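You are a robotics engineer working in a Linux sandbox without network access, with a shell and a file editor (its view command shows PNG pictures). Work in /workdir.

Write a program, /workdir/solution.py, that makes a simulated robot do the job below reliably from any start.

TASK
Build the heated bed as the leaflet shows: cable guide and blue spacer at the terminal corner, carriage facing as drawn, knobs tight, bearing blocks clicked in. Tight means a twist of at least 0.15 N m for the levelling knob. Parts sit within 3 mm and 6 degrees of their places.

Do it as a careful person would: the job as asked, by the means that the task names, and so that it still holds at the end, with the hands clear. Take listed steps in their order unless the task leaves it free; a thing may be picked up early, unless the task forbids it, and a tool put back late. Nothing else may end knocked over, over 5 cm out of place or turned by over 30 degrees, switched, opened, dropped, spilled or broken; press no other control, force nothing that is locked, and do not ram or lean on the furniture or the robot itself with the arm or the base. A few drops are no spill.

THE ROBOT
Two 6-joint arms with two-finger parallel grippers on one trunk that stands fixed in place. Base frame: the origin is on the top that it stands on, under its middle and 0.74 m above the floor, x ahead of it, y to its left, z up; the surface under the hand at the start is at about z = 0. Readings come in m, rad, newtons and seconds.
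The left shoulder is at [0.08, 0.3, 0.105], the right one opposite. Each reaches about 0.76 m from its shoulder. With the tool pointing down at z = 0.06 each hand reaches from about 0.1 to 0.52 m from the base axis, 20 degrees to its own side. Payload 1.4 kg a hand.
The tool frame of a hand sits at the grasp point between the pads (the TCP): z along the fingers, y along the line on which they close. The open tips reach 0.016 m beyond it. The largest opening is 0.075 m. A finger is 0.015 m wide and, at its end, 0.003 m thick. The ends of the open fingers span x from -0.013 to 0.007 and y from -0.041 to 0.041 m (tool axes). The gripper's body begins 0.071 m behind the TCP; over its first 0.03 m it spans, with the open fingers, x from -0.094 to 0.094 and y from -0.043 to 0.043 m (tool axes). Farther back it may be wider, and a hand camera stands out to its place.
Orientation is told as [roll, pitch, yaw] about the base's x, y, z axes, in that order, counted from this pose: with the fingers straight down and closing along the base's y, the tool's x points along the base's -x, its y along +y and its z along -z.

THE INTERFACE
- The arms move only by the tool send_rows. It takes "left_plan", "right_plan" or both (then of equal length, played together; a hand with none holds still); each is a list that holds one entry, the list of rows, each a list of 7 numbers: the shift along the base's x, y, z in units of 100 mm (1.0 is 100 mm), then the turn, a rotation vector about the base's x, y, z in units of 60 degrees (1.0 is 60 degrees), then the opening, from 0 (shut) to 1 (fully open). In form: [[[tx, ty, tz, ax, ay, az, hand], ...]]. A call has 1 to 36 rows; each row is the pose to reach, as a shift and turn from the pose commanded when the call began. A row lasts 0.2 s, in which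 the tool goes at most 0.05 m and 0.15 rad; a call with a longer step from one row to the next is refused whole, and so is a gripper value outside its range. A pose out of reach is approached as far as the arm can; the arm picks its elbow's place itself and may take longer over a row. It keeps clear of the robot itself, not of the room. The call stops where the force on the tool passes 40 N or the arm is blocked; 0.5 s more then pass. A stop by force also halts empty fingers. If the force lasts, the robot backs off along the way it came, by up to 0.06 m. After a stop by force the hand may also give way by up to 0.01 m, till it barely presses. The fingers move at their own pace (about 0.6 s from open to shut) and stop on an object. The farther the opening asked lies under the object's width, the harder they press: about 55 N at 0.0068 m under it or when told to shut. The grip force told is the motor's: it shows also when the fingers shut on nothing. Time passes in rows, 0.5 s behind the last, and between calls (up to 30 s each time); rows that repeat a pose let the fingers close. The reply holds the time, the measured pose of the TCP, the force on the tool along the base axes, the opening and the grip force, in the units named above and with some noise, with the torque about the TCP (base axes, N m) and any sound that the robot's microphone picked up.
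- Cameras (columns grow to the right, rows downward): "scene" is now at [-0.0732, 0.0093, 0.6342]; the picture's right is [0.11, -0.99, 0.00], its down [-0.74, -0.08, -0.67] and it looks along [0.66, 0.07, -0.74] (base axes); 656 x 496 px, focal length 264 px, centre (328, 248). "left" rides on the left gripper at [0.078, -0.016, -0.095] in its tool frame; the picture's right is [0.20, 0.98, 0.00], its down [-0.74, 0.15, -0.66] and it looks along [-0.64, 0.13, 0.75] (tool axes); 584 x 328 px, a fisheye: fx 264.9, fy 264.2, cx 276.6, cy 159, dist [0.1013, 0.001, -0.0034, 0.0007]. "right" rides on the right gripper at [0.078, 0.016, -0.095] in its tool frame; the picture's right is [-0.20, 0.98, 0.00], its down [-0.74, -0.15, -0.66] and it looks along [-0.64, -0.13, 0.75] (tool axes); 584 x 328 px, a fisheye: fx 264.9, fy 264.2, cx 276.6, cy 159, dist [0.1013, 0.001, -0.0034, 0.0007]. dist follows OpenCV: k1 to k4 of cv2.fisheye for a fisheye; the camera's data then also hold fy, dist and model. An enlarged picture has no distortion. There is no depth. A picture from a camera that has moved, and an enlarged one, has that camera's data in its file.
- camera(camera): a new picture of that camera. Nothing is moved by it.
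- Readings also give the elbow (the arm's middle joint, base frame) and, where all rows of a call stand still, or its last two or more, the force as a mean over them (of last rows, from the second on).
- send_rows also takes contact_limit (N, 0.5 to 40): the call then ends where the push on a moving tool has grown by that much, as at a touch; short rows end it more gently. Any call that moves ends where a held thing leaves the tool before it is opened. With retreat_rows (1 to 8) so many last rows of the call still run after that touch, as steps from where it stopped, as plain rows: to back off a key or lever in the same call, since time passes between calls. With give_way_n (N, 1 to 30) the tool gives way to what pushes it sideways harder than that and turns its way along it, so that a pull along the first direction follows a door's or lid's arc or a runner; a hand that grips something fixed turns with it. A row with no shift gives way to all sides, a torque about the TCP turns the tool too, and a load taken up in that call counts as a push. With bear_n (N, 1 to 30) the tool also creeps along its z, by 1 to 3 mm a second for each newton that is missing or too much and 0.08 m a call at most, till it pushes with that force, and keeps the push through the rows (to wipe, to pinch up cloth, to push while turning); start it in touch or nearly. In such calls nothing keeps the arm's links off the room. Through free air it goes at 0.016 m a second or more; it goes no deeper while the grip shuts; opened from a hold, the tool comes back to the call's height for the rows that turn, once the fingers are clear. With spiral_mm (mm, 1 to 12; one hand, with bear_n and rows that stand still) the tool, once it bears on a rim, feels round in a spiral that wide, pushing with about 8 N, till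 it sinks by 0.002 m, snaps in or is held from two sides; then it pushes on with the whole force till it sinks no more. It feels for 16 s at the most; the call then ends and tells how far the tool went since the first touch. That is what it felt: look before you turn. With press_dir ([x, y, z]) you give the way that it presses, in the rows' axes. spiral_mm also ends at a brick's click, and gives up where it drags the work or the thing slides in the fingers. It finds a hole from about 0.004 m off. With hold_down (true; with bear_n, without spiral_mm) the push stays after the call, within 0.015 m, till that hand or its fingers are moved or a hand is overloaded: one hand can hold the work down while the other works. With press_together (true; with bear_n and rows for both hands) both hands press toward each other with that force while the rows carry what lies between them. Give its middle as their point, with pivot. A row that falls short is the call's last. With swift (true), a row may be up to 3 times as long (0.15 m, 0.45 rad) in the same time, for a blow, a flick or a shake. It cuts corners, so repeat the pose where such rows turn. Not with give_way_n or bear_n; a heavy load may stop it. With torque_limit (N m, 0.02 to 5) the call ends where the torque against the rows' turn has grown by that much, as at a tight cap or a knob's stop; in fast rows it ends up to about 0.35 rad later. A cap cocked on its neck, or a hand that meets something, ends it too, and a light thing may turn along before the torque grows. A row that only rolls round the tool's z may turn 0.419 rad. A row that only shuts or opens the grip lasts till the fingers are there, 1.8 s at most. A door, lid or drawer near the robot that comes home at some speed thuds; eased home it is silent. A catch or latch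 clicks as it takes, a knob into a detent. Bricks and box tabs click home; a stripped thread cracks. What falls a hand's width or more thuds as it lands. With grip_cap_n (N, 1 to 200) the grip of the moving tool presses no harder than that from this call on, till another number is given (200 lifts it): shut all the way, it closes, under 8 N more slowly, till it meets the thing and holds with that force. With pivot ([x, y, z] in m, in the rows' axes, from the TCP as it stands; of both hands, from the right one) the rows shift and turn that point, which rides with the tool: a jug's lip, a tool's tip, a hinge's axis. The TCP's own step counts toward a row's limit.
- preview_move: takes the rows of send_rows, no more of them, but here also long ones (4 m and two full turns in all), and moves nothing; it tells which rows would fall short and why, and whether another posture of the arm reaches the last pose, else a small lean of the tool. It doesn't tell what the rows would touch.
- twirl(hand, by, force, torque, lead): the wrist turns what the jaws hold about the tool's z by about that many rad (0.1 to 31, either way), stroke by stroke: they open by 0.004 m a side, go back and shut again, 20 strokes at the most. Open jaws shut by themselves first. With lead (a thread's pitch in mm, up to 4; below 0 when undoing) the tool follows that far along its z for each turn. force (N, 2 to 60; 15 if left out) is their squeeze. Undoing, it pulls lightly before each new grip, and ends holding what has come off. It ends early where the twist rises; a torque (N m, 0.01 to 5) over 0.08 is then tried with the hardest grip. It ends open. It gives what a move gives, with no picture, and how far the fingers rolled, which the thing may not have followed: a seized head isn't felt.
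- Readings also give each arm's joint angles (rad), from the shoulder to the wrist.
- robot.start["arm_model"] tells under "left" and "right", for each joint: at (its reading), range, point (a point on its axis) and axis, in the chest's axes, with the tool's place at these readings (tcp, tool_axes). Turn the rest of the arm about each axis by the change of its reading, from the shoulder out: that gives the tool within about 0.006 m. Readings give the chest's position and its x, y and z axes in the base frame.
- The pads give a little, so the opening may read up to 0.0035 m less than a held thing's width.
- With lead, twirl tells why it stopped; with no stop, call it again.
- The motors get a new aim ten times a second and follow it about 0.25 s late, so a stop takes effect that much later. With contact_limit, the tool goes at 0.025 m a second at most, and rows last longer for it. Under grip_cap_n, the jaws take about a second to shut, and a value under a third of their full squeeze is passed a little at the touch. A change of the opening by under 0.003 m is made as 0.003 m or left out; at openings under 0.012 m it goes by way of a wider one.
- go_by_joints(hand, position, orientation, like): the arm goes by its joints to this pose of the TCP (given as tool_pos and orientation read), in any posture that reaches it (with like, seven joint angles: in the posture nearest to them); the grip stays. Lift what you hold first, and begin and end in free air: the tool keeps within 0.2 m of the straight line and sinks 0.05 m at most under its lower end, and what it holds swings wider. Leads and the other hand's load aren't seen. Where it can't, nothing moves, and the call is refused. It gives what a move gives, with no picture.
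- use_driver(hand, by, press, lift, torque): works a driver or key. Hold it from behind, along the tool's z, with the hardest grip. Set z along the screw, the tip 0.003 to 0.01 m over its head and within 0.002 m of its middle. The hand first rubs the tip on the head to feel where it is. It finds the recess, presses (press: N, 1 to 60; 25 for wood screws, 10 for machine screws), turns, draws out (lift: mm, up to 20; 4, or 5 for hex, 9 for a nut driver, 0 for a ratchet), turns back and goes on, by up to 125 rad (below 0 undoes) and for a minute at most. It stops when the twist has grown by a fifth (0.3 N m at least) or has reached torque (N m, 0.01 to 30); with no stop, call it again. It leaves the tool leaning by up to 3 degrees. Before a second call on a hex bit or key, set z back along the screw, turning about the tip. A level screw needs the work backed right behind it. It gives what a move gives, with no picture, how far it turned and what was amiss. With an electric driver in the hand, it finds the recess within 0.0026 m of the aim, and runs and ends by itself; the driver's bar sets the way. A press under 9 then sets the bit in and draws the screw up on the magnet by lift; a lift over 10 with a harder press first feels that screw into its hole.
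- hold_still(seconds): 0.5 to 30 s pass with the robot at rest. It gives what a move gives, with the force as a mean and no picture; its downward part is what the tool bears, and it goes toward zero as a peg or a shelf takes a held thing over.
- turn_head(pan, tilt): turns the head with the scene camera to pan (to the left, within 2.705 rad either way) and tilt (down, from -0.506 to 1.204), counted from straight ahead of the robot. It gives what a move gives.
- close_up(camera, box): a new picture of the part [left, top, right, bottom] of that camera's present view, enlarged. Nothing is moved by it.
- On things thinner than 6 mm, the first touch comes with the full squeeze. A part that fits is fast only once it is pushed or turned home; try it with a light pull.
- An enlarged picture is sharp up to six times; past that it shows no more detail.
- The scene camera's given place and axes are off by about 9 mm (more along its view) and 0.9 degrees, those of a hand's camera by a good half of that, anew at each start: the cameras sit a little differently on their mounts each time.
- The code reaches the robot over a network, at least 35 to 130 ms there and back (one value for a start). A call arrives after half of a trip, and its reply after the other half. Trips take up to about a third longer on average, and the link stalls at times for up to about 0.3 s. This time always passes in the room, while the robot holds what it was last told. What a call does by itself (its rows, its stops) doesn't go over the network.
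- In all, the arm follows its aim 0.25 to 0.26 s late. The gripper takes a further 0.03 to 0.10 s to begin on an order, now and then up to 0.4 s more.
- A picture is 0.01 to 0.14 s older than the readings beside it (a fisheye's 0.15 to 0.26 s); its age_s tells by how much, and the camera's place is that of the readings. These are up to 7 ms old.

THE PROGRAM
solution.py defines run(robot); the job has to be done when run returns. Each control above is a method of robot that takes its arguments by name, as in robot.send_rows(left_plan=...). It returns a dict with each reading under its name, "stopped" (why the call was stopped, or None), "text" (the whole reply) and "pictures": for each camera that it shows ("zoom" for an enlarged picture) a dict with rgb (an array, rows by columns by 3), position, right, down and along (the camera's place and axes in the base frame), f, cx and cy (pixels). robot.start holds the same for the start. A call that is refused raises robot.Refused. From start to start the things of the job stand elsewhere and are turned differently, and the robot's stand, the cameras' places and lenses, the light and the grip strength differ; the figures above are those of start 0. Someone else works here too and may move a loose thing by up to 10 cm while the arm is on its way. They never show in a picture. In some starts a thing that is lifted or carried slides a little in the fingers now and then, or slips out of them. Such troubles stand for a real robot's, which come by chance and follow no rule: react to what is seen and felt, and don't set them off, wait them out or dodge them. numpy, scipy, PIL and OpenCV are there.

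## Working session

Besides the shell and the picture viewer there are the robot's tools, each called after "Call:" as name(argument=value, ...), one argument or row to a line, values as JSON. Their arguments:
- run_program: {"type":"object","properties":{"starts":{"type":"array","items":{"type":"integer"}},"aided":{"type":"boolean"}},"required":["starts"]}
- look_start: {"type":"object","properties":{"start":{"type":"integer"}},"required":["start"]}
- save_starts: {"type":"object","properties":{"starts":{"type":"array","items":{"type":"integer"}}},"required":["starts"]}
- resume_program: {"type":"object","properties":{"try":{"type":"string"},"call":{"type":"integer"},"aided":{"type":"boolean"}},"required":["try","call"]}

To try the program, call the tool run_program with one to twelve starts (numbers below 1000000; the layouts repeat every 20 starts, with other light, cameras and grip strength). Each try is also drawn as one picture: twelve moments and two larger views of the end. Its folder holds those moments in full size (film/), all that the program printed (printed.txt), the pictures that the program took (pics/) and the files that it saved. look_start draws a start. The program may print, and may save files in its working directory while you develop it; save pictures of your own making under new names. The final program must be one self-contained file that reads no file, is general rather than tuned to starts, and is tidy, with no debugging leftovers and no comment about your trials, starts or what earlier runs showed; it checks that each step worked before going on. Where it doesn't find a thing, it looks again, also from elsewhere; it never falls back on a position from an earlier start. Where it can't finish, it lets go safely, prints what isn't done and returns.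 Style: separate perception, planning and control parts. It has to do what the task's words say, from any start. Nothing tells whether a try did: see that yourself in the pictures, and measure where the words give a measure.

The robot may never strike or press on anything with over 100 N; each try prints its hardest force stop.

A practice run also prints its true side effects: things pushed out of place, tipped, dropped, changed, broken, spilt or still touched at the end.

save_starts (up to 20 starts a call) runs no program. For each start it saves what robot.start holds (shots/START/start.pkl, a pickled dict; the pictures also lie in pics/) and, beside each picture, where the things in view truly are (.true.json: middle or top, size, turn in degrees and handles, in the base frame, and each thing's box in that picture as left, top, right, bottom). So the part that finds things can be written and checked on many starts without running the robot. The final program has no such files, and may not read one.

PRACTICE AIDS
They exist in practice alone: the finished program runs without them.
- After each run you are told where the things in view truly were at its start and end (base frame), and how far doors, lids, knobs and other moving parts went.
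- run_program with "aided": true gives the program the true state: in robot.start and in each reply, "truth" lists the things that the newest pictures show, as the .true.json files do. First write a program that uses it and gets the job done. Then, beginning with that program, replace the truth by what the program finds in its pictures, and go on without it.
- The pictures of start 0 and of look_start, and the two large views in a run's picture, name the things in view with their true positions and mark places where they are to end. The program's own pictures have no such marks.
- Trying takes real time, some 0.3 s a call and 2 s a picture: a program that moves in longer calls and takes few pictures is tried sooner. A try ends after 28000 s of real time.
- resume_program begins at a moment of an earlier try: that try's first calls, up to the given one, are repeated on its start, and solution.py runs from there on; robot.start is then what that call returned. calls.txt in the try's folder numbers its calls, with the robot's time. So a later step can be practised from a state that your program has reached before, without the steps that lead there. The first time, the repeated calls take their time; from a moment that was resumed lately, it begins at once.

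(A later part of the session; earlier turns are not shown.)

```bash
cd /workdir && cat src/10_models.py src/30_find.py
```

```text
# ----------------------------------------------------------------------------
# Models
# ----------------------------------------------------------------------------

def paint(hue, spread, saturation, sheen=None):
    """A test that gives 1 for colours of this hue (in degrees) and saturation, else 0.

    A bright face that mirrors the light is paler; for it, the saturation sheen is enough.
    """
    def likeness(rgb):
        red, green, blue = rgb[..., 0], rgb[..., 1], rgb[..., 2]
        top = np.maximum(np.maximum(red, green), blue)
        chroma = top - np.minimum(np.minimum(red, green), blue)
        strength = chroma / (top + 4)
        angle = np.arctan2(3 ** 0.5 * (green - blue), 2 * red - green - blue) / DEG
        strong = ramp(strength, saturation - 0.07, saturation + 0.07) * ramp(chroma, 5, 10)
        if sheen:
            strong = np.maximum(strong, ramp(strength, sheen - 0.03, sheen + 0.03) * ramp(top, 80, 110))
        return strong * ramp(spread - abs(wrap(angle - hue, 360)), -3, 3)
    return likeness


RED, ORANGE, YELLOW = paint(-2, 13, 0.33, 0.13), paint(17, 11, 0.47, 0.24), paint(46, 14, 0.52)
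GREEN, BLUE = paint(133, 51, 0.3, 0.12), paint(222, 25, 0.47, 0.2)


def warmth(rgb):
    return (rgb[..., 0] - rgb[..., 2]) / (rgb.max(-1) + 4)


def brightening(inner, outer):
    return np.log((outer.mean(-1) + 8) / (inner.mean(-1) + 8))


def darker(inner, outer):
    return ramp(brightening(inner, outer), 0.2, 0.6)


def black_inside(inner, outer):
    return darker(inner, outer) * ramp(inner.mean(-1), 85, 65)


def black_on_table(inner, outer):
    return black_inside(inner, outer) * ramp(warmth(outer), 0.05, 0.12)


def grey_on_black(inner, outer):
    return black_inside(outer, inner) * ramp(warmth(inner), 0.2, 0.12)


def grey_on_other(inner, outer):
    on_table = ramp(warmth(outer) - warmth(inner), 0.08, 0.18) * ramp(inner.mean(-1), 35, 55)
    return np.maximum(on_table, grey_on_black(inner, outer))


def stripe(inner, outer):
    return ramp(brightening(outer, inner), 0.04, 0.12) * ramp(inner.mean(-1), 95, 75)


class Shape:
    """A kind of part: its exact and rough solids, its colour and the turn after which it looks the same."""

    def __init__(self, name, solids, rough, colour=None, period=2 * np.pi, hole=None, fillers=()):
        self.name, self.colour, self.period, self.hole = name, colour, period, hole
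        self.solids, self.rough, self.fillers = solids, rough, list(fillers)
        self.corners = np.vstack([solid.corners for solid in self.solids])
        self.hull = Solid(self.corners)
        self.centre = (self.corners.min(0) + self.corners.max(0)) / 2
        self.height = self.corners[:, 2].max()
        self.radius = np.linalg.norm(self.corners - self.centre, axis=1).max()
        self.upright, self.rest = self, np.eye(4)

    def step(self, eye, f):
        """The spacing of edge samples that comes to some four pixels."""
        return 4 * np.linalg.norm(eye - self.centre) / f

    def outline(self, eye, f, reach):
        """The edges seen from the eye, in groups of samples, colour test and weight."""
        def leaves(inner, outer):
            return self.colour(inner) * (1 - self.colour(outer))

        step = self.step(eye, f)
        rim = silhouette(self.solids, eye, step, self.fillers)
        # Seen at a grazing angle, a top face may shine too pale for its colour to be told.
        grazing = eye[2] - self.height < 0.4 * np.linalg.norm(eye[:2])
        groups = [(rim[rim[:, 2] < self.height - MM] if grazing else rim, leaves, 1.0)]
        if self.hole and reach < self.hole[0] * 4 / step and eye[2] > self.hole[1]:
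            radius, height, test = self.hole
            groups.append((unhidden(circle_edges(height * UP, radius, step), self.solids[1:], eye, -MM), test, 0.5))
        return groups


STUD_PITCH, STUD_TOP, BED_TOP = 85 * MM, 34 * MM, 4 * MM
STUDS = np.array([(-1, 1, 0), (1, 1, 0), (1, -1, 0), (-1, -1, 0)]) * STUD_PITCH
POCKETS = np.array([(-36, 24, 3), (-36, -24, 3), (36, 0, 3)]) * MM
POCKET_DEPTH = 6 * MM


class Bed(Shape):
    """The bed as it lies; the first stud is the one at the terminal corner."""

    def __init__(self):
        self.studs = [cylinder(2.5, 4, 34, 0.9, stud[:2] / MM, 12) for stud in STUDS]
        self.raised = [box(-62, 62, -62, 62, 4, 9.5), box(-63, -29, 92, 111, 4, 16)]
        body = [box(-110, 110, -110, 110, 0, 4)] + self.raised
        super().__init__("heated bed", body + self.studs, body + [box(-2.5, 2.5, -2.5, 2.5, 4, 34).moved(pose(stud))
                                                                  for stud in STUDS])
        step = 2.5 * MM
        self.decal = np.vstack(rectangle_edges(*np.array([-108, 108, -108, 108, 4]) * MM, step, 3 * MM))
        self.pad = np.vstack(rectangle_edges(*np.array([-62, 62, -62, 62, 7]) * MM, 2 * step, 4 * MM))
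        sides = rectangle_edges(*np.array([-97.2, -72.9, 72.9, 108, 4]) * MM, step / 2, 2 * MM)
        self.patch = np.vstack([sides[0], sides[1], sides[3]])
        lines = [(2.537 + 5.21 * k + 1.32 * side, side) for k in range(-20, 20) for side in (-1, 1)]
        stripes = np.vstack([line_edges((-0.1, y * MM, BED_TOP), (0.1, y * MM, BED_TOP), (0, side, 0), 8 * MM)
                             for y, side in lines])
        x, y = stripes[:, 0] / MM, stripes[:, 1] / MM
        printed = ((abs(x) < 57) & (abs(y) > 84)) | ((x < -70) & (y > 70))
        self.stripes = stripes[~printed & (np.maximum(abs(x), abs(y)) > 66)]

    def outline(self, eye, f, reach):
        def flat(edges):
            return unhidden(edges, self.raised + self.studs, eye, MM)

        groups = [(flat(self.decal), black_on_table if reach > 8 else black_inside, 1.0)]
        if reach > 5:
            return groups + [(self.pad, grey_on_black, 0.5)]
        sights = self.stripes[:, :3] - eye
        widths = 2.6 * MM * f * np.hypot(sights[:, 0], sights[:, 2]) / (sights ** 2).sum(1)
        shafts = np.vstack([stud.rim(eye, 1.5 * MM) for stud in self.studs])
        shafts = shafts[(abs(shafts[:, 5]) > 0.99) & (np.linalg.norm(shafts[:, :3] - eye, axis=1) < f * 0.5 * MM)]
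        return groups + [(flat(self.patch), grey_on_black, 1.0), (shafts, grey_on_black, 0.5),
                         (flat(self.stripes[widths > reach + 1]), stripe, 0.5)]


class Carriage(Shape):
    def __init__(self):
        self.plate = [box(-54.45, 54.45, -49.5, 49.5, 0, 3)]
        for stud in STUDS:
            self.plate.append(box(50, 120, -8.55, 8.55, 0, 3).moved(pose(yaw=np.arctan2(stud[1], stud[0]))))
            self.plate.append(cylinder(11.35, 0, 3, at=stud[:2] / MM, sides=24))
        self.clamp = box(-7.6, 7.6, -21.7, 21.7, 2.4, 28, 0.6)
        self.frames = [box(-14.3, 14.3, -19.3, 19.3, 0, 6).moved(pose(pocket)) for pocket in POCKETS]
        arms = [box(-132, 132, -10, 10, 0, 3).moved(pose(yaw=side * 45 * DEG)) for side in (-1, 1)]
        super().__init__("carriage", self.plate + self.frames + [self.clamp],
                         self.plate[:1] + arms + self.frames + [box(-8, 8, -22, 22, 3, 28)])

    def outline(self, eye, f, reach):
        step, black = self.step(eye, f), self.frames + [self.clamp]
        groups = [(unhidden(silhouette(self.plate, eye, 1.5 * step), black, eye, 0.3 * MM), grey_on_other, 1.0),
                  (silhouette(black, eye, step), black_inside, 1.0)]
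        if reach * step / 4 > 3 * MM:
            return groups
        insides = []
        for x, y, z in POCKETS:
            floor, rim = (rectangle_edges(x - a, x + a, y - b, y + b, z + h, step, 4 * MM)
                          for a, b, h in np.array([(11.4, 16.3, 0), (11.85, 16.75, 5.9)]) * MM)
            insides += [low if (eye - low[0, :3]) @ low[0, 6:] < 0 else high for low, high in zip(floor, rim)]
        return groups + [(unhidden(np.vstack(insides), [self.clamp], eye, 0.5 * MM), grey_on_black, 1.0)]


def brass_on_red(inner, outer):
    return (1 - RED(inner)) * RED(outer)


def make_knob():
    lobe = prism([(19.88, 0), (19.64, 1.57), (19.64, -1.57), (17.6, 3.07), (17.6, -3.07)], 0, 13)
    return Shape("knob", [lobe.moved(pose(yaw=k * 30 * DEG)) for k in range(12)], [cylinder(20.4, 0, 13, sides=12)],
                 RED, 30 * DEG, (5.2 * MM, 13 * MM, brass_on_red), [cylinder(18.3, 0, 13, sides=24)])


def make_guide():
    prongs = [box(3 * side, 9 * side, 13, 26, 3, 17, 0.8) for side in (-1, 1)]
    solids = [cylinder(9, 0, 4.2, 0.8), box(-8, 8, 0, 15, 0, 4.2, 0.8), box(-9, 9, 13, 26, 0, 8, 0.8)] + prongs
    return Shape("cable guide", solids, [box(-9, 9, -9, 13, 0, 4.2), box(-9, 9, 13, 26, 0, 17)], GREEN)


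def make_spacer(name, height, colour):
    return Shape(name, [cylinder(8, 0, height, 0.6)], [cylinder(8.3, 0, height, sides=10)], colour, 0.0,
                 (2.93 * MM, (height - 0.6) * MM, darker))


def yellow_crease(inner, outer):
    return YELLOW(inner) * YELLOW(outer) * ramp(abs(brightening(inner, outer)), 0.03, 0.1)


class Block(Shape):
    def __init__(self):
        section = ((10.3, 0), (11, 0.7), (11, 21), (7, 26))
        corners = [(x * side, y, z) for x, z in section for side in (-1, 1) for y in (-16, 16)]
        solids = [Solid(np.array(corners) * MM)]
        super().__init__("bearing block", solids, solids, YELLOW, np.pi)
        self.creases = np.vstack([line_edges(*np.array([(x * side, y, z) for y in (-13, 13)]) * MM, (side, 0, 1), MM)
                                  for x, z in section[-2:] for side in (-1, 1)])

    def outline(self, eye, f, reach):
        """The silhouette, and the creases within it, which tell how the block leans."""
        inside = self.creases[self.hull.hides(eye, self.creases[:, :3], -0.5 * MM, True)]
        creases = unhidden(inside, self.solids, eye, -0.3 * MM)
        return super().outline(eye, f, reach) + [(creases, yellow_crease, 1.0)] * (reach < 13)


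class Tipped(Shape):
    """A shape that has fallen over: turned by a yaw, and then by an angle about y.

    rest is the pose of the upright shape in this one's frame, whose origin is under the point to be gripped (mm).
    """

    def __init__(self, shape, yaw, angle, point=None):
        rest = turned([0, angle * DEG, 0]) @ pose(yaw=yaw * DEG)
        rest = rest @ pose(-shape.centre if point is None else -np.array(point) * MM)
        self.waist = -apply(rest, shape.corners)[:, 2].min()
        rest = raised(rest, self.waist)
        super().__init__("tipped " + shape.name, placed(shape.solids, rest), placed(shape.rough, rest), shape.colour,
                         2 * np.pi if shape.period else np.pi, fillers=placed(shape.fillers, rest))
        self.upright, self.rest = shape, rest


BED, CARRIAGE, KNOB, GUIDE, BLOCK = Bed(), Carriage(), make_knob(), make_guide(), Block()
SHORT_SPACER, TALL_SPACER = make_spacer("blue spacer", 14, BLUE), make_spacer("orange spacer", 18, ORANGE)
SMALL_SHAPES = (KNOB, BLOCK, GUIDE, TALL_SPACER, SHORT_SPACER)
TIPPED_SHAPES = (Tipped(TALL_SPACER, 0, 90), Tipped(SHORT_SPACER, 0, 90),
                 Tipped(KNOB, 0, 90), Tipped(KNOB, 10, 90), Tipped(KNOB, 20, 90),
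                 Tipped(BLOCK, 0, 90), Tipped(BLOCK, 90, 90), Tipped(BLOCK, 0, 180),
                 Tipped(GUIDE, -90, 90, (0, 17, 5)), Tipped(GUIDE, 90, 150, (0, 17, 6)),
                 Tipped(GUIDE, 0, 90, (0, 8.5, 2)), Tipped(GUIDE, 180, 90, (0, 8.5, 2)))
SMALL_KINDS = [[shape] + [lying for lying in TIPPED_SHAPES if lying.upright is shape] for shape in SMALL_SHAPES]

# A sheet of 420 by 297 mm that leans back from the middle of its lower edge.
LEAFLET = Solid(np.array([(x, y, z) for x, z in ((0, 0), (193, 0), (135, 265)) for y in (-210, 210)]) * MM)

FINGER_TIP = 16 * MM
# Cross-sections of a finger from its tip back: z, least x, greatest x and thickness, in mm in the tool's frame.
FINGER_SECTIONS = ((16, -5, 6, 3), (0, -20, 6.5, 6), (-20, -37, 6.5, 14), (-35, -50, 6.5, 22), (-55, -90, 6.5, 28))
FINGER = [Solid(np.array([(x, y, z) for z, x0, x1, thickness in pair for x in (x0, x1) for y in (0, thickness)]) * MM)
          for pair in zip(FINGER_SECTIONS, FINGER_SECTIONS[1:])]
FINGER.append(box(-98, 12, 0, 29, -95, -52))
WRIST = [box(-98, 12, -46, 46, -100, -52), box(-80, -8, -36, 36, -220, -95)]
CAMERA_CASE = box(-20, 20, -18, 18, -32, 4)


def fingers(width):
    """The solids of the fingers and their slides in the tool's frame, for an opening."""
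    sides = [pose([0, side * width / 2, 0], rotation=np.diag([1, side, 1])) for side in (-1, 1)]
    return [solid.moved(side) for side in sides for solid in FINGER]


# An arm's turret and the camera's mast.  Close to them, the robot's own guard has the last word.
TURRET = [cylinder(48, 40, 200, sides=12), cylinder(40, 0, 40, sides=12), box(-37, 37, -101, 101, 0, 6)]
MAST = [cylinder(52, 0, 60, sides=12), box(-100, 42, -42, 42, 0, 600)]


Sighting = namedtuple("Sighting", "shape pose overlap")
BENCH_ZONE = np.array([[-0.06, -0.68], [0.74, 0.64]])
CELL = 4 * MM


def on_bench(points):
    return ((points[..., :2] > BENCH_ZONE[0]) & (points[..., :2] < BENCH_ZONE[1])).all(-1)


def bench_grid():
    x, y = np.meshgrid(*(np.arange(low, high, CELL) for low, high in BENCH_ZONE.T), indexing="ij")
    return np.stack([x, y, np.full_like(x, 2 * MM)], -1)


def surface_map(picture, camera, blockers):
    """The bench from above: for each cell, whether it is black, pale or bare table (1), not so (-1) or unseen (0)."""
    points = apply(invert(camera), bench_grid())
    pixels = np.clip(picture.pixels(points), 0, picture.size - 1)
    columns, rows = np.moveaxis(pixels.astype(int), -1, 0)
    seen = picture.shows(points) & (picture.cover(blockers)[rows, columns] == 0) & (points[..., 2] < picture.f * 0.004)
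    rgb = picture.colours(pixels)
    warm = ramp(warmth(rgb), 0.12, 0.2)
    bare = rgb.mean(-1)[seen & (warm > 0.5)]
    black = ramp(rgb.mean(-1) / (np.median(bare) if len(bare) else 170), 0.42, 0.3)
    classes = np.stack([black, (1 - black) * (1 - warm), (1 - black) * warm])
    return ((2 * classes - 1) * seen).astype(np.float32)


def bed_plan(x, y):
    side = np.maximum(abs(x), abs(y))
    return [(side > 0.068) & (side < 0.106), 0.5 * (side < 0.058), (side > 0.114) & (side < 0.135)]


def carriage_plan(x, y):
    gap = np.min([solid.distance(np.stack([x, y, np.full_like(x, MM)], -1)) for solid in CARRIAGE.plate], axis=0)
    return [0 * x, 0 * x, ((gap > 4 * MM) & (gap < 20 * MM)) * 0.6 - (gap < 0)]


def leaflet_plan(x, y):
    sheet = (abs(y) < 0.2) & (x > 0) & (x < 0.03)
    around = ((abs(y) < 0.25) & (x < 0) & (x > -0.03)) | ((abs(abs(y) - 0.245) < 0.025) & (abs(x) < 0.03))
    return [0 * x, sheet, around]


def match_plan(surfaces, plan, radius, yaws):
    """The pose at which a plan view fits the surface map best, and the share of it that does."""
    steps = np.arange(-int(radius / CELL), int(radius / CELL) + 1) * CELL
    x, y = np.meshgrid(steps, steps, indexing="ij")
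    best = (-np.inf, None)
    for yaw in yaws:
        kernels = np.array(plan(x * np.cos(yaw) + y * np.sin(yaw), y * np.cos(yaw) - x * np.sin(yaw)), np.float32)
        scores = sum(cv2.filter2D(surface, -1, kernel, borderType=cv2.BORDER_CONSTANT)
                     for surface, kernel in zip(surfaces, kernels) if kernel.any()) / abs(kernels).sum()
        if scores.max() > best[0]:
            cell = np.unravel_index(scores.argmax(), scores.shape)
            best = (scores.max(), pose([*(BENCH_ZONE[0] + CELL * np.array(cell)), 0], yaw))
    return best[1], best[0]


def terminal_shown(picture, bed):
    """How red the picture is where a bed of the camera's frame has its terminal."""
    top = apply(bed, np.array([[(x, y, 12) for x in range(-58, -32, 4) for y in (96, 106)]]) * MM)
    return (RED(picture.colours(picture.pixels(top))) * picture.shows(top)).mean()


def find_flat(shape, picture, camera, blockers, leeway, yaw=None):
    """Searches a picture for the bed or the carriage; returns its fit in the camera's frame, or None.

    Which way it faces is told from the picture, unless its yaw is roughly known.
    """
    plan = bed_plan if shape is BED else carriage_plan
    rough, share = match_plan(surface_map(picture, camera, blockers), plan, 0.19, np.arange(0, 90, 5) * DEG)
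    if share < 0.15:
        return None
    reach = int(np.clip(12 * MM * picture.f / np.linalg.norm(rough[:3, 3] - camera[:3, 3]), 9, 40))
    reaches = (reach, reach, max(6, reach // 2), 5, 3, 3)
    guesses = [rough @ pose(yaw=quarter * 90 * DEG) for quarter in range(4)]
    fits = [fit_pose([picture], invert(camera) @ guess, shape.outline, blockers, leeway, reaches)
            for guess in guesses if yaw is None or abs(wrap(yaw_of(guess) - yaw)) <= 45 * DEG]
    merits = np.array([terminal_shown(picture, fit.pose) if shape is BED else fit.support for fit in fits])
    best = fits[merits.argmax()]
    clear = np.count_nonzero(merits > merits.max() - (0.3 if shape is BED else 0.06)) == 1
    return best if clear and best.support > 0.55 and best.count > 60 else None


def find_leaflet(surfaces):
    """The middle of the leaflet's lower edge, with x pointing behind it, or None."""
    place, share = match_plan(surfaces, leaflet_plan, 0.28, np.arange(-40, 41, 2) * DEG)
    return place if share > 0.4 else None


def match_blob(picture, camera, shape, blob, unknown, floor):
    """The pose on a floor in which a shape's silhouette overlaps a blob of pixels best."""
    rows, columns = np.nonzero(blob)
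    middle = np.array([columns.mean(), rows.mean()])
    to_camera = invert(camera)
    span = int(1.5 * shape.radius * picture.f / apply(to_camera, picture.ground_point(camera, middle, 0.01))[2]) + 4
    window = picture.window(middle, span)
    blob, known, corner = blob[window.area], ~unknown[window.area], window.corner
    best = Sighting(shape, None, 0.0)
    for yaw in np.arange(0, shape.period or DEG, 15 * DEG):
        stance = pose(floor * UP, yaw)
        centre, aim = apply(stance, shape.centre), middle.copy()
        for _ in range(3):
            place = pose(picture.ground_point(camera, aim, centre[2]) - centre) @ stance
            whole = window.cover(placed(shape.fillers + shape.solids, to_camera @ place)) > 0
            rows, columns = np.nonzero(whole & known)
            if len(rows) < 0.45 * whole.sum() or not len(rows):
                break
            overlap = (whole & blob).sum() / ((whole & known) | blob).sum()
            if overlap > best.overlap:
                best = Sighting(shape, place, overlap)
            aim += middle - corner - [columns.mean(), rows.mean()]
    return best


def coloured(picture, shape):
    """The pixels of a shape's colour, and the gaps between them that are too dark to have any."""
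    mask = shape.colour(picture.rgb) > 0.5
    bridged = cv2.morphologyEx(mask.astype(np.uint8), cv2.MORPH_CLOSE, np.ones((13, 13), np.uint8))
    return mask | (bridged > 0) & (picture.rgb.max(-1) < 24)


def find_small_parts(picture, camera, blockers, floor_under, kinds=SMALL_KINDS):
    """Sightings of small parts; each kind is a list of the shapes in which one may lie, the likeliest first.

    floor_under(shape, eye, sight) gives the height of what a part rests on that
    is seen along a sight line (a function of height), or None where none can be.
    """
    unknown = cv2.dilate(picture.cover(blockers), np.ones((5, 5), np.uint8)) > 0
    sightings = []
    for kind in kinds:
        shape = kind[0].upright
        mask = (coloured(picture, shape) & ~unknown).astype(np.uint8)
        count, labels, boxes, middles = cv2.connectedComponentsWithStats(mask)
        for label in range(1, count):
            sight = partial(picture.ground_point, camera, middles[label])
            radius = shape.radius * picture.f / np.linalg.norm(sight(shape.centre[2]) - camera[:3, 3])
            if radius < 4 or boxes[label, cv2.CC_STAT_AREA] < 0.3 * radius ** 2:
                continue
            floor = floor_under(shape, camera[:3, 3], sight)
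            if floor is None:
                continue
            blob = np.zeros(mask.shape, np.uint8)
            contours = cv2.findContours((labels == label).astype(np.uint8), cv2.RETR_EXTERNAL, cv2.CHAIN_APPROX_SIMPLE)
            blob = cv2.drawContours(blob, contours[0], -1, 1, cv2.FILLED) > 0
            for lying in kind:
                sighting = match_blob(picture, camera, lying, blob, unknown, floor)
                if sighting.overlap > (0.5 if lying is shape else 0.75):
                    sightings.append(sighting)
                    unknown = unknown | blob
                    break
    return sightings
```

```bash
cd /workdir && cat src/35_bench.py src/50_plan.py
```

```text
class Part:
    """A loose part and where it was last seen."""

    def __init__(self, shape, place):
        self.shape, self.pose = shape, place


class Slot:
    """The place of a part.  Its seat is in the bed's frame; entry is the height over it at which the part engages."""

    def __init__(self, name, shape, seat, entry):
        self.name, self.shape, self.seat, self.entry = name, shape, seat, entry
        self.pressed_home = False


def make_slots():
    """The leaflet's steps, each a list of slots that may be filled in any order."""
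    def on_stud(name, shape, stud, height):
        return Slot(name, shape, pose(stud + height * UP), STUD_TOP - height)

    deck = BED_TOP + TALL_SPACER.height
    return [[on_stud("cable guide", GUIDE, STUDS[0], BED_TOP)],
            [on_stud("blue spacer", SHORT_SPACER, STUDS[0], deck - SHORT_SPACER.height)],
            [on_stud(f"orange spacer {k}", TALL_SPACER, STUDS[k], BED_TOP) for k in (1, 2, 3)],
            [on_stud("carriage", CARRIAGE, np.zeros(3), deck)],
            [on_stud(f"knob {k + 1}", KNOB, STUDS[k], deck + 3 * MM) for k in range(4)],
            [Slot(f"bearing block {k + 1}", BLOCK, pose(POCKETS[k] + deck * UP), POCKET_DEPTH) for k in range(3)]]


class Bench:
    """What is known of the things on the table; mounted has the slots that hold, or may hold, their part."""

    def __init__(self):
        self.bed = self.leaflet = None
        self.steps, self.loose, self.mounted = make_slots(), [], set()

    def parts(self, shape):
        return [part for part in self.loose if part.shape.upright is shape]

    def missing(self, shape):
        """How many parts of a shape are neither mounted nor known to lie about."""
        empty = sum(slot.shape is shape and slot not in self.mounted for step in self.steps for slot in step)
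        return max(0, empty - len(self.parts(shape)))

    def complete(self):
        return not any(map(self.missing, SMALL_SHAPES + (CARRIAGE,)))

    def mounted_solids(self, bed, without=None):
        return [solid for slot in self.mounted if slot is not without
                for solid in placed(slot.shape.rough, bed @ slot.seat)]

    def solids(self, without=None):
        """The rough solids of everything on the table but one loose part or the part in one slot."""
        solids = placed(BED.rough, self.bed) + self.mounted_solids(self.bed, without)
        if self.leaflet is not None:
            solids.append(LEAFLET.moved(self.leaflet))
        return solids + [solid for part in self.loose if part is not without
                         for solid in placed(part.shape.rough, part.pose)]

    def beside(self, shape, place, without):
        """The solids that may hide a shape at a place: those near by, but for its own and any that run through it."""
        return [solid for solid in self.solids(without) if 0 < solid.distance(apply(place, shape.centre)) < 0.15]

    def in_sight(self, eye, points):
        """Whether the eye sees the bench at these points, and not a drawing on the leaflet."""
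        if self.leaflet is None:
            return on_bench(points)
        return on_bench(points) & ~LEAFLET.moved(self.leaflet).hides(eye, points, 6 * MM)

    def floors(self):
        """The slabs on which a dropped part may come to rest, the highest first."""
        slabs = placed(BED.rough[:2], self.bed)
        for place in ([part.pose for part in self.parts(CARRIAGE)]
                      + [self.bed @ slot.seat for slot in self.mounted if slot.shape is CARRIAGE]):
            slabs += placed(CARRIAGE.rough[:3], place)
        return sorted(slabs, key=lambda slab: -slab.centre[2])

    def floor_under(self, shape, eye, sight):
        """The height on which a part rests that is seen along a sight line, or None if no loose one can be there."""
        for slot in self.mounted:
            aside = np.cross(apply(self.bed @ slot.seat, shape.centre) - eye, unit(sight(0.0) - eye))
            if slot.shape is shape and np.linalg.norm(aside) < shape.radius:
                return None
        for slab in self.floors():
            top = slab.corners[:, 2].max()
            if slab.distance(np.r_[sight(top + shape.centre[2])[:2], slab.centre[2]]) < 0:
                return top
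        return 0.0 if self.in_sight(eye, sight(shape.centre[2])[None])[0] else None

    def update(self, picture, camera, blockers):
        """Brings the list of small loose parts up to date with a picture; returns the parts that it shows."""
        to_camera = invert(camera)
        fixed = placed(BED.raised[1:] + self.mounted_solids(np.eye(4)), to_camera @ self.bed)
        blockers = blockers + [solid for solid in fixed if solid.radius < 0.04]
        hidden = picture.cover(blockers) > 0
        shown = []
        for sighting in find_small_parts(picture, camera, blockers, self.floor_under):
            near = [part for part in self.parts(sighting.shape.upright)
                    if part not in shown and ground_gap(part.pose, sighting.pose) < 0.03]
            if not near:
                near = [Part(sighting.shape, sighting.pose)]
                self.loose += near
            shown.append(min(near, key=lambda part: ground_gap(part.pose, sighting.pose)))
            shown[-1].shape, shown[-1].pose = sighting.shape, sighting.pose
        for part in [part for part in self.loose if part not in shown and part.shape.colour]:
            hull = part.shape.hull.moved(to_camera @ part.pose)
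            area = picture.cover([hull]) > 0
            if picture.shows(hull.corners).all() and area.sum() > 80 and hidden[area].mean() < 0.3:
                if part.shape.colour(picture.rgb[area]).mean() < 0.1:
                    self.loose.remove(part)
        return shown


class Cluster:
    """Solids packed for quick distance checks."""

    def __init__(self, solids):
        self.planes = np.vstack([solid.planes for solid in solids]).astype(np.float32)
        self.starts = np.cumsum([0] + [len(solid.planes) for solid in solids[:-1]])
        self.corners = np.vstack([solid.corners for solid in solids])
        ends = np.vstack([solid.corners[solid.seams] for solid in solids])
        self.points = np.vstack([self.corners] + [ends[:, 0] + share * (ends[:, 1] - ends[:, 0])
                                                  for share in (0.2, 0.4, 0.6, 0.8)])

    def distance(self, points):
        heights = self.planes[:, :3] @ points.T.astype(np.float32) + self.planes[:, 3:]
        return np.maximum.reduceat(heights, self.starts).min()

    def clearance(self, place, room):
        """A lower bound of the gap between these solids, at a pose, and those of the room."""
        return min(room.distance(apply(place, self.points)), self.distance(apply(invert(place), room.corners)))


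@lru_cache(maxsize=None)
def hand_body(arm, opening):
    return Cluster(fingers(opening) + arm.wrist)


def loaded_body(arm, opening, shape, in_tool):
    return Cluster(fingers(opening) + arm.wrist + placed(shape.rough, in_tool))


def slanted(length, width, yaws):
    """The width of a rectangle between fingers that close on it at each of the yaws."""
    return {yaw: length * abs(np.cos(yaw * DEG)) + width * abs(np.sin(yaw * DEG)) for yaw in yaws}


def spans(shape, yaws):
    """The openings (mm) in which a shape fits between fingers centred on its origin, at each of the yaws."""
    return {yaw: 2 * abs(apply(pose(yaw=-yaw * DEG), shape.corners)[:, 1]).max() / MM for yaw in yaws}


# How a shape is taken: where the fingertips come, the yaws of the tool with the width across (mm), the squeeze (N).
# The spare yaws hold less well, and only serve to move a part to a better spot.  A part that yields is held too
# lightly, or too far from its hole, for the arm to feel that it has missed its stud.
Grip = namedtuple("Grip", "point widths spare squeeze yields", defaults=[False])
GRIPS = {
    GUIDE: Grip((0, 19.5, 5), {90: 18, -90: 18}, slanted(13, 18, range(-180, 180, 20)), 20, True),
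    SHORT_SPACER: Grip((0, 0, 4), {0: 16}, {}, 4, True),
    TALL_SPACER: Grip((0, 0, 5.5), {0: 16}, {}, 4, True),
    CARRIAGE: Grip((0, 0, 11), {90: 16, -90: 16}, {}, 50),
    KNOB: Grip((0, 0, 3.5), {0: 40}, {}, 25),
    BLOCK: Grip((0, 0, 11), {0: 32, 90: 22}, slanted(32, 22, range(-77, 78, 14)), 40),
}
GRIPS.update({shape: Grip((0, 0, shape.waist / MM - 6), spans(shape, (0, 180)),
                          spans(shape, [yaw for yaw in range(-165, 180, 15) if yaw]), 15) for shape in TIPPED_SHAPES})
TILTS = np.array([-35, -24, -12, 0, 8, 15, 22, 28, 35, 42, 50]) * DEG
# The tilts between which the gripper's slides and the camera keep clear of the table.
LOW_TILTS = (-35 * DEG, 45 * DEG)
TAKING_GAP, LEAVING_GAP = 14 * MM, 6 * MM
LOOK_HEIGHT, ENTRY_GAP = 40 * MM, 12 * MM
SWEEP_STEP, SWEEP_OPENING, MOST_ROLL = 7.5 * DEG, 54 * MM, 108 * DEG

Hold = namedtuple("Hold", "arm yaw tilt")
Stance = namedtuple("Stance", "merit hold place tool")
Leg = namedtuple("Leg", "part take leave slot")
Sweep = namedtuple("Sweep", "merit hold tools")


def is_spare(shape, hold):
    return hold.yaw in GRIPS[shape].spare


def grasp_offset(shape, hold):
    """The tool's pose in the frame of the part that it holds."""
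    tip = (np.array(GRIPS[shape].point) + (5.5 * abs(np.sin(hold.tilt)) + 2.5 * is_spare(shape, hold)) * UP) * MM
    return tool_pose(tip, hold.yaw * DEG, hold.tilt) @ pose([-0.5 * MM, 0, -FINGER_TIP])


def grip_width(shape, hold):
    return {**GRIPS[shape].widths, **GRIPS[shape].spare}[hold.yaw] * MM


def twins(shape, place):
    """The poses in which a shape looks the same as in this one."""
    return np.array([place @ pose(yaw=yaw) for yaw in np.arange(0, 2 * np.pi - 0.01, shape.period or 15 * DEG)])


class Planner:
    """Chooses hands, grasps and ways.

    permits(arm, joints) asks the robot whether it can take these postures;
    failed lists the stances in which something went wrong.
    """

    def __init__(self, bench, arms, permits):
        self.bench, self.arms, self.permits = bench, arms, permits
        self.failed = []

    def obstacles(self, without):
        turrets = [solid for arm in self.arms for solid in placed(TURRET, arm.base @ pose(arm.foot))]
        return self.bench.solids(without) + placed(MAST, self.arms[0].base) + turrets

    def room(self, without=None, near=None):
        solids = self.obstacles(without)
        if near is not None:
            solids.sort(key=lambda solid: solid.distance(near))
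            solids = solids[:1] + [solid for solid in solids[1:] if solid.distance(near) < 0.17]
        return Cluster(solids)

    def distrust(self, arm, tools):
        """How often something went wrong in poses like each of these."""
        return sum((np.linalg.norm(tools[:, :3, 3] - stance.tool[:3, 3], axis=1) < 0.02)
                   & (np.linalg.norm(tools[:, :3, :3] - stance.tool[:3, :3], axis=(1, 2)) < 0.3)
                   for stance in self.failed if stance.hold.arm is arm) + np.zeros(len(tools))

    def ease(self, shape, hold, places, rise):
        """The merit of having the part at each place in this hold, -inf where the arm can't lift it by rise."""
        tools = places @ grasp_offset(shape, hold)
        joints, room = hold.arm.solve(tools)
        room = np.minimum(room, hold.arm.solve(raised(tools, rise), joints)[1])
        merit = np.minimum(room, 0.3) / 0.3 - 0.2 * abs(joints[:, 5]) - 1.5 * abs(hold.tilt - 10 * DEG)
        merit -= 1.5 * is_spare(shape, hold) + self.distrust(hold.arm, tools)
        return np.where(room > JOINT_MARGIN, merit, -np.inf)

    def stances(self, shape, hold, places, gap, rise, room):
        """The best few ways to have the part at one of the places in this hold, the best first."""
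        if ground_gap(places[0], pose(hold.arm.foot)) > 0.72:
            return []
        merits = self.ease(shape, hold, places, rise)
        body, found = hand_body(hold.arm, grip_width(shape, hold) + gap), []
        behind_tips = body.corners[body.corners[:, 2] < 0]
        for index in np.argsort(-merits)[:np.isfinite(merits).sum()]:
            if len(found) >= 3 and found[2].merit >= merits[index]:
                break
            tool = places[index] @ grasp_offset(shape, hold)
            clearance = min(body.clearance(tool, room), body.clearance(raised(tool, rise), room),
                            apply(tool, behind_tips)[:, 2].min())
            if clearance > 1.5 * MM:
                found.append(Stance(merits[index] - 2 * ramp(clearance, 8 * MM, 0), hold, places[index], tool))
                found.sort(key=lambda stance: -stance.merit)
        return found

    def holds(self, shape, spare=False):
        yaws = GRIPS[shape].spare if spare else GRIPS[shape].widths
        return [Hold(arm, yaw, tilt) for arm in self.arms for yaw in yaws for tilt in TILTS]

    def takes(self, part, holds, places):
        """The ways to take a part in the holds, as one of the twins of its pose."""
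        room = self.room(part, part.pose[:3, 3])
        return [stance for hold in holds
                for stance in self.stances(part.shape, hold, places, TAKING_GAP, LOOK_HEIGHT / 2, room)]

    def mountings(self, slot):
        """The ways to have a part in its slot, with the tool near upright if that can be done."""
        seat = self.bench.bed @ slot.seat
        room = self.room(slot, seat[:3, 3])
        stances = [stance for hold in self.holds(slot.shape) for stance in
                   self.stances(slot.shape, hold, twins(slot.shape, seat), LEAVING_GAP, slot.entry + ENTRY_GAP, room)]
        return [stance for stance in stances if abs(stance.hold.tilt) < 30 * DEG] or stances

    def rightings(self, part):
        """The ways to have a tipped part on a free spot, turned back so far that it settles on its next face."""
        stances, spots = [], self.free_spots(part)
        for hold in self.holds(part.shape):
            turn = hold.tilt - LOW_TILTS[0] if hold.yaw else LOW_TILTS[1] - hold.tilt
            if turn < 60 * DEG:
                continue
            back = turned([0, -turn, 0])
            back = raised(back, -apply(back, part.shape.corners)[:, 2].min())
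            found = []
            for spot in spots[np.linalg.norm(spots - hold.arm.foot, axis=1) < 0.5][:40:4]:
                places = np.array([pose(spot, yaw * DEG) @ back for yaw in range(0, 360, 30)])
                found += self.stances(part.shape, hold, places, TAKING_GAP, LOOK_HEIGHT, self.room(part, spot))[:1]
            stances += [stance._replace(merit=stance.merit + 4 * (turn - 80 * DEG)) for stance in found]
        return stances

    def way_to_body(self, point):
        """The level way from a point to the nearest of the turrets and the mast."""
        ways = (np.array([arm.foot for arm in self.arms] + [np.zeros(3)]) - point) * [1, 1, 0]
        return ways[np.argmin(np.linalg.norm(ways, axis=1))]

    def near_body(self, point, postures):
        return np.linalg.norm(self.way_to_body(point)) < 0.24 or abs(postures[:, 0]).max() > 70 * DEG

    def allowed(self, stance, verdicts):
        """Whether the robot's own guard lets the arm take a stance; it is only asked near the robot's body."""
        key = id(stance)
        if key not in verdicts:
            arm, tool = stance.hold.arm, stance.tool
            astray = pose(unit(self.way_to_body(tool[:3, 3])) * 4 * MM - 8 * MM * UP) @ tool
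            postures = arm.solve([raised(tool, LOOK_HEIGHT / 2), tool, astray])[0]
            verdicts[key] = not self.near_body(tool[:3, 3], postures) or self.permits(arm, postures)
        return verdicts[key]

    def first_allowed(self, choices):
        """Of (merit, stances, ...) tuples, the best one whose stances are all allowed."""
        verdicts = {}
        for choice in sorted(choices, key=lambda choice: -choice[0]):
            if len(verdicts) < 60 and all(self.allowed(stance, verdicts) for stance in choice[1]):
                return choice
        return None

    def leg(self, parts, slot):
        """The next move of one of the parts: to the slot if one of them is upright, else onto its feet."""
        upright = [part for part in parts if part.shape is slot.shape]
        leg = upright and self.leg_to(upright, self.mountings(slot), slot)
        for part in parts:
            if not leg and part not in upright:
                leg = self.leg_to([part], self.rightings(part), None)
        if not leg:
            raise Trouble(f"no hand can take a {slot.shape.name} where it lies and bring it to its place")
        return leg

    def leg_to(self, parts, leaves, slot):
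        """A move of one of the parts to one of the stances, or else to a spot from which a hand can go on better."""
        def ways_to_take(spare):
            return [(part, take) for part in parts
                    for take in self.takes(part, self.holds(part.shape, spare), twins(part.shape, part.pose))]

        def direct(choices):
            best = self.first_allowed(choices)
            return best and Leg(best[2], *best[1], slot)

        best, takes = self.best_stance(leaves).merit, ways_to_take(False)
        choices = [(take.merit + 1.5 * leave.merit - ground_gap(take.place, leave.place), (take, leave), part)
                   for part, take in takes for leave in leaves if take.hold == leave.hold]
        return (direct([choice for choice in choices if choice[0] > -4.5 and choice[1][1].merit > best - 1.4])
                or self.relay(takes + ways_to_take(True), [leave for leave in leaves if best - 1 < leave.merit <= best])
                or direct(choices))

    def amended(self, leg):
        """The leg for where its part has turned out to lie, or None if its hold does not serve there."""
        places = twins(leg.part.shape, leg.part.pose)
        nearest = np.argmin(np.linalg.norm(places - leg.take.place, axis=(1, 2)))
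        for take in self.takes(leg.part, [leg.take.hold], places[[nearest]]):
            if take.merit > leg.take.merit - 1 and self.allowed(take, {}):
                return leg._replace(take=take)
        return None

    def best_stance(self, stances):
        best = self.first_allowed([(stance.merit, [stance]) for stance in stances])
        if not best:
            raise Trouble("no hand reaches the part's place")
        return best[1][0]

    def free_spots(self, part):
        """Places on the table with room for the part: the nearest first, but those by the mast last."""
        solids = self.obstacles(part)
        spots = np.array([(x, y, 2 * MM) for x in np.arange(0.11, 0.5, 0.025) for y in np.arange(-0.45, 0.53, 0.025)])
        gaps = np.min([solid.distance(spots + height * UP) for solid in solids for height in (0, 0.02)], axis=0)
        spots = spots[gaps > part.shape.radius + (8 * MM if part.shape is CARRIAGE else 22 * MM)] * [1, 1, 0]
        by_mast = np.linalg.norm(spots, axis=1) < 0.19
        return spots[np.argsort(np.linalg.norm(spots - part.pose[:3, 3], axis=1) + by_mast)]

    def relay(self, takes, leaves):
        """A move to a free spot, at which one of the holds that serve the slot can take the part again."""
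        choices = []
        leaves = sorted(leaves, key=lambda leave: -leave.merit)
        onwards = {leave.hold[:2]: leave for leave in reversed(leaves)}
        for arm in self.arms:
            first = self.first_allowed([(take.merit - ground_gap(take.place, leaves[0].place), [take], part)
                                        for part, take in takes if take.hold.arm is arm])
            if first:
                choices += [choice for onward in onwards.values()
                            for choice in self.relay_spots(first[2], first[1][0], onward)]
        best = self.first_allowed(choices)
        return best and Leg(best[2], best[3], best[1][0], None)

    def relay_spots(self, part, take, onward):
        shape, spots = part.shape, self.free_spots(part)
        for hold in (take.hold, onward.hold):
            spots = spots[np.linalg.norm(spots - hold.arm.foot, axis=1) < 0.52]
        choices = []
        for spot in spots[:60:2]:
            places = np.array([pose(spot - apply(pose(yaw=yaw), shape.centre) * [1, 1, 0], yaw)
                               for yaw in np.arange(0, 360, 30) * DEG])
            merits, again = (self.ease(shape, stance.hold, places, LOOK_HEIGHT) for stance in (take, onward))
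            turns = round(shape.period / (30 * DEG)) or 1
            merits += np.tile(again.reshape(-1, turns).max(0), 12 // turns)
            if np.isfinite(merits.max()):
                place, room = places[merits.argmax()], self.room(part, spot)
                pair = (self.stances(shape, take.hold, place[None], TAKING_GAP, LOOK_HEIGHT, room)[:1]
                        + self.stances(shape, onward.hold, twins(shape, place), TAKING_GAP, LOOK_HEIGHT, room)[:1])
                if len(pair) == 2:
                    way = ground_gap(part.pose, place) + ground_gap(place, onward.place)
                    choices.append((sum(stance.merit for stance in (take, onward, *pair)) - 2 * way, pair, part, take))
            if len(choices) >= 8:
                break
        return choices

    def spot_for(self, part, take):
        """A stance in which a hand can set the part that it has taken on the table."""
        best = self.first_allowed(self.relay_spots(part, take, take))
        if not best:
            raise Trouble(f"no room to put the {part.shape.name} down")
        return best[1][0]

    def sweeps(self, place, hold, room):
        """The longest clockwise turn that a hand can give a knob, and its middle part."""
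        tools = np.array([pose(yaw=-yaw) for yaw in np.arange(0, 2 * np.pi - 0.01, SWEEP_STEP)])
        tools = raised(tools @ grasp_offset(KNOB, hold), MM)
        joints, slack = hold.arm.solve(pose(place) @ tools)
        body, runs = hand_body(hold.arm, SWEEP_OPENING), [[]]
        free = (slack > JOINT_MARGIN) & (abs(joints[:, 5]) < MOST_ROLL)
        for index in np.roll(np.arange(len(tools)), -np.argmin(free)):
            if free[index] and body.clearance(pose(place) @ tools[index], room) > 2.5 * MM:
                runs[-1].append(index)
            else:
                runs.append([])
        run = max(runs, key=len)
        return [Sweep(len(part) * SWEEP_STEP - 2 * np.ptp(joints[part, 1:3], axis=0).sum()
                      - self.distrust(hold.arm, pose(place) @ tools[part[:1]])[0], hold, tools[part])
                for part in (run, run[len(run) // 5:-(len(run) // 5)]) if len(part) > 6]

    def sweep(self, slot, place):
        """How to turn the knob of a slot: tool poses about it, far apart in yaw but close in the heavy joints."""
        room = self.room(slot, place)
        choices = [sweep for hold in self.holds(KNOB) if -15 * DEG < hold.tilt < 45 * DEG
                   for sweep in self.sweeps(place, hold, room)]
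        for sweep in sorted(choices, key=lambda sweep: -sweep.merit):
            postures = sweep.hold.arm.solve(pose(place) @ sweep.tools)[0]
            if not self.near_body(place, postures) or self.permits(sweep.hold.arm, postures[::2]):
                return sweep
        raise Trouble(f"no hand has room to turn the {slot.name}")

    @staticmethod
    def lofted(arm, joints, body, height, radius=np.inf):
        """A posture near this one in which the hand is at least that high and at most that far out."""
        tool = arm.true_tool(joints)
        out = (tool[:3, 3] - arm.foot) * [1, 1, 0]
        changes = sorted(product((0, 0.12, 0.25, 0.4), (0, 0.03, 0.07, 0.12, -0.04)),
                         key=lambda change: change[0] / 4 + abs(change[1]))
        tools = [advanced(tool, np.r_[-unit(out) * max(back, np.linalg.norm(out) - radius),
                                      lean * np.cross(unit(out), UP)]) for lean, back in changes]
        tools = [raised(tool, max(0, height - apply(tool, body.corners)[:, 2].min())) for tool in tools]
        postures, room = arm.solve(tools, joints)
        return postures[np.argmax(room > 0.03)] if room.max() > 0.03 else joints

    def ways(self, arm, start, goal, body):
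        """Ways between two postures: first the low and direct ones, then ones by way of a random posture."""
        lofted = partial(self.lofted, arm, body=body)
        for radius, height in product((np.inf, 0.42, 0.28), (0.034, 0.046, 0.06, 0.08, 0.11)):
            ends = [lofted(joints, height=height, radius=radius) for joints in (start, goal)]
            yield [lofted(start, height=height), *ends, lofted(goal, height=height), goal]
        random = np.random.default_rng(0)
        for _ in range(60):
            ends = [lofted(joints, height=random.uniform(0.045, 0.11)) for joints in (start, goal)]
            via = ends[0] + (ends[1] - ends[0]) * random.uniform(-0.2, 1.2, 6)
            via = np.clip(via + random.normal(0, [0.1, 0.2, 0.2, 0.1, 0, 0.4]), *(arm.limits + [0.1, -0.1]).T)
            yield [ends[0], lofted(via, height=0.06, radius=0.48), ends[1], goal]

    def route(self, arm, start, goal, body, without=None):
        """Waypoints of a way through free air, as low and as direct as the things around allow."""
        room = self.room(without)

        def clearance(joints):
            tool = arm.true_tool(joints)
            return min(body.clearance(tool, room), apply(tool, body.corners)[:, 2].min())

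        wanted = min(14 * MM, clearance(start) - MM, clearance(goal) - MM)
        best = (-np.inf, None)
        for tried, path in enumerate(self.ways(arm, start, goal, body)):
            path = [b for a, b in zip([start] + path, path) if abs(b - a).max() > 1e-3] or [goal]
            gap = np.inf
            for a, b in zip([start] + path, path):
                for joints in np.linspace(a, b, 2 + int((abs(b - a) * [8, 6, 5, 3, 3, 2]).sum() * 2))[1:]:
                    gap = min(gap, clearance(joints)) if gap > best[0] else gap
            best = max(best, (gap, path), key=lambda entry: entry[0])
            if best[0] >= (wanted if tried < 14 else min(wanted, 8 * MM)):
                break
        if best[0] < min(wanted, 2 * MM):
            raise Trouble("no clear way for the hand")
        return best[1]
```

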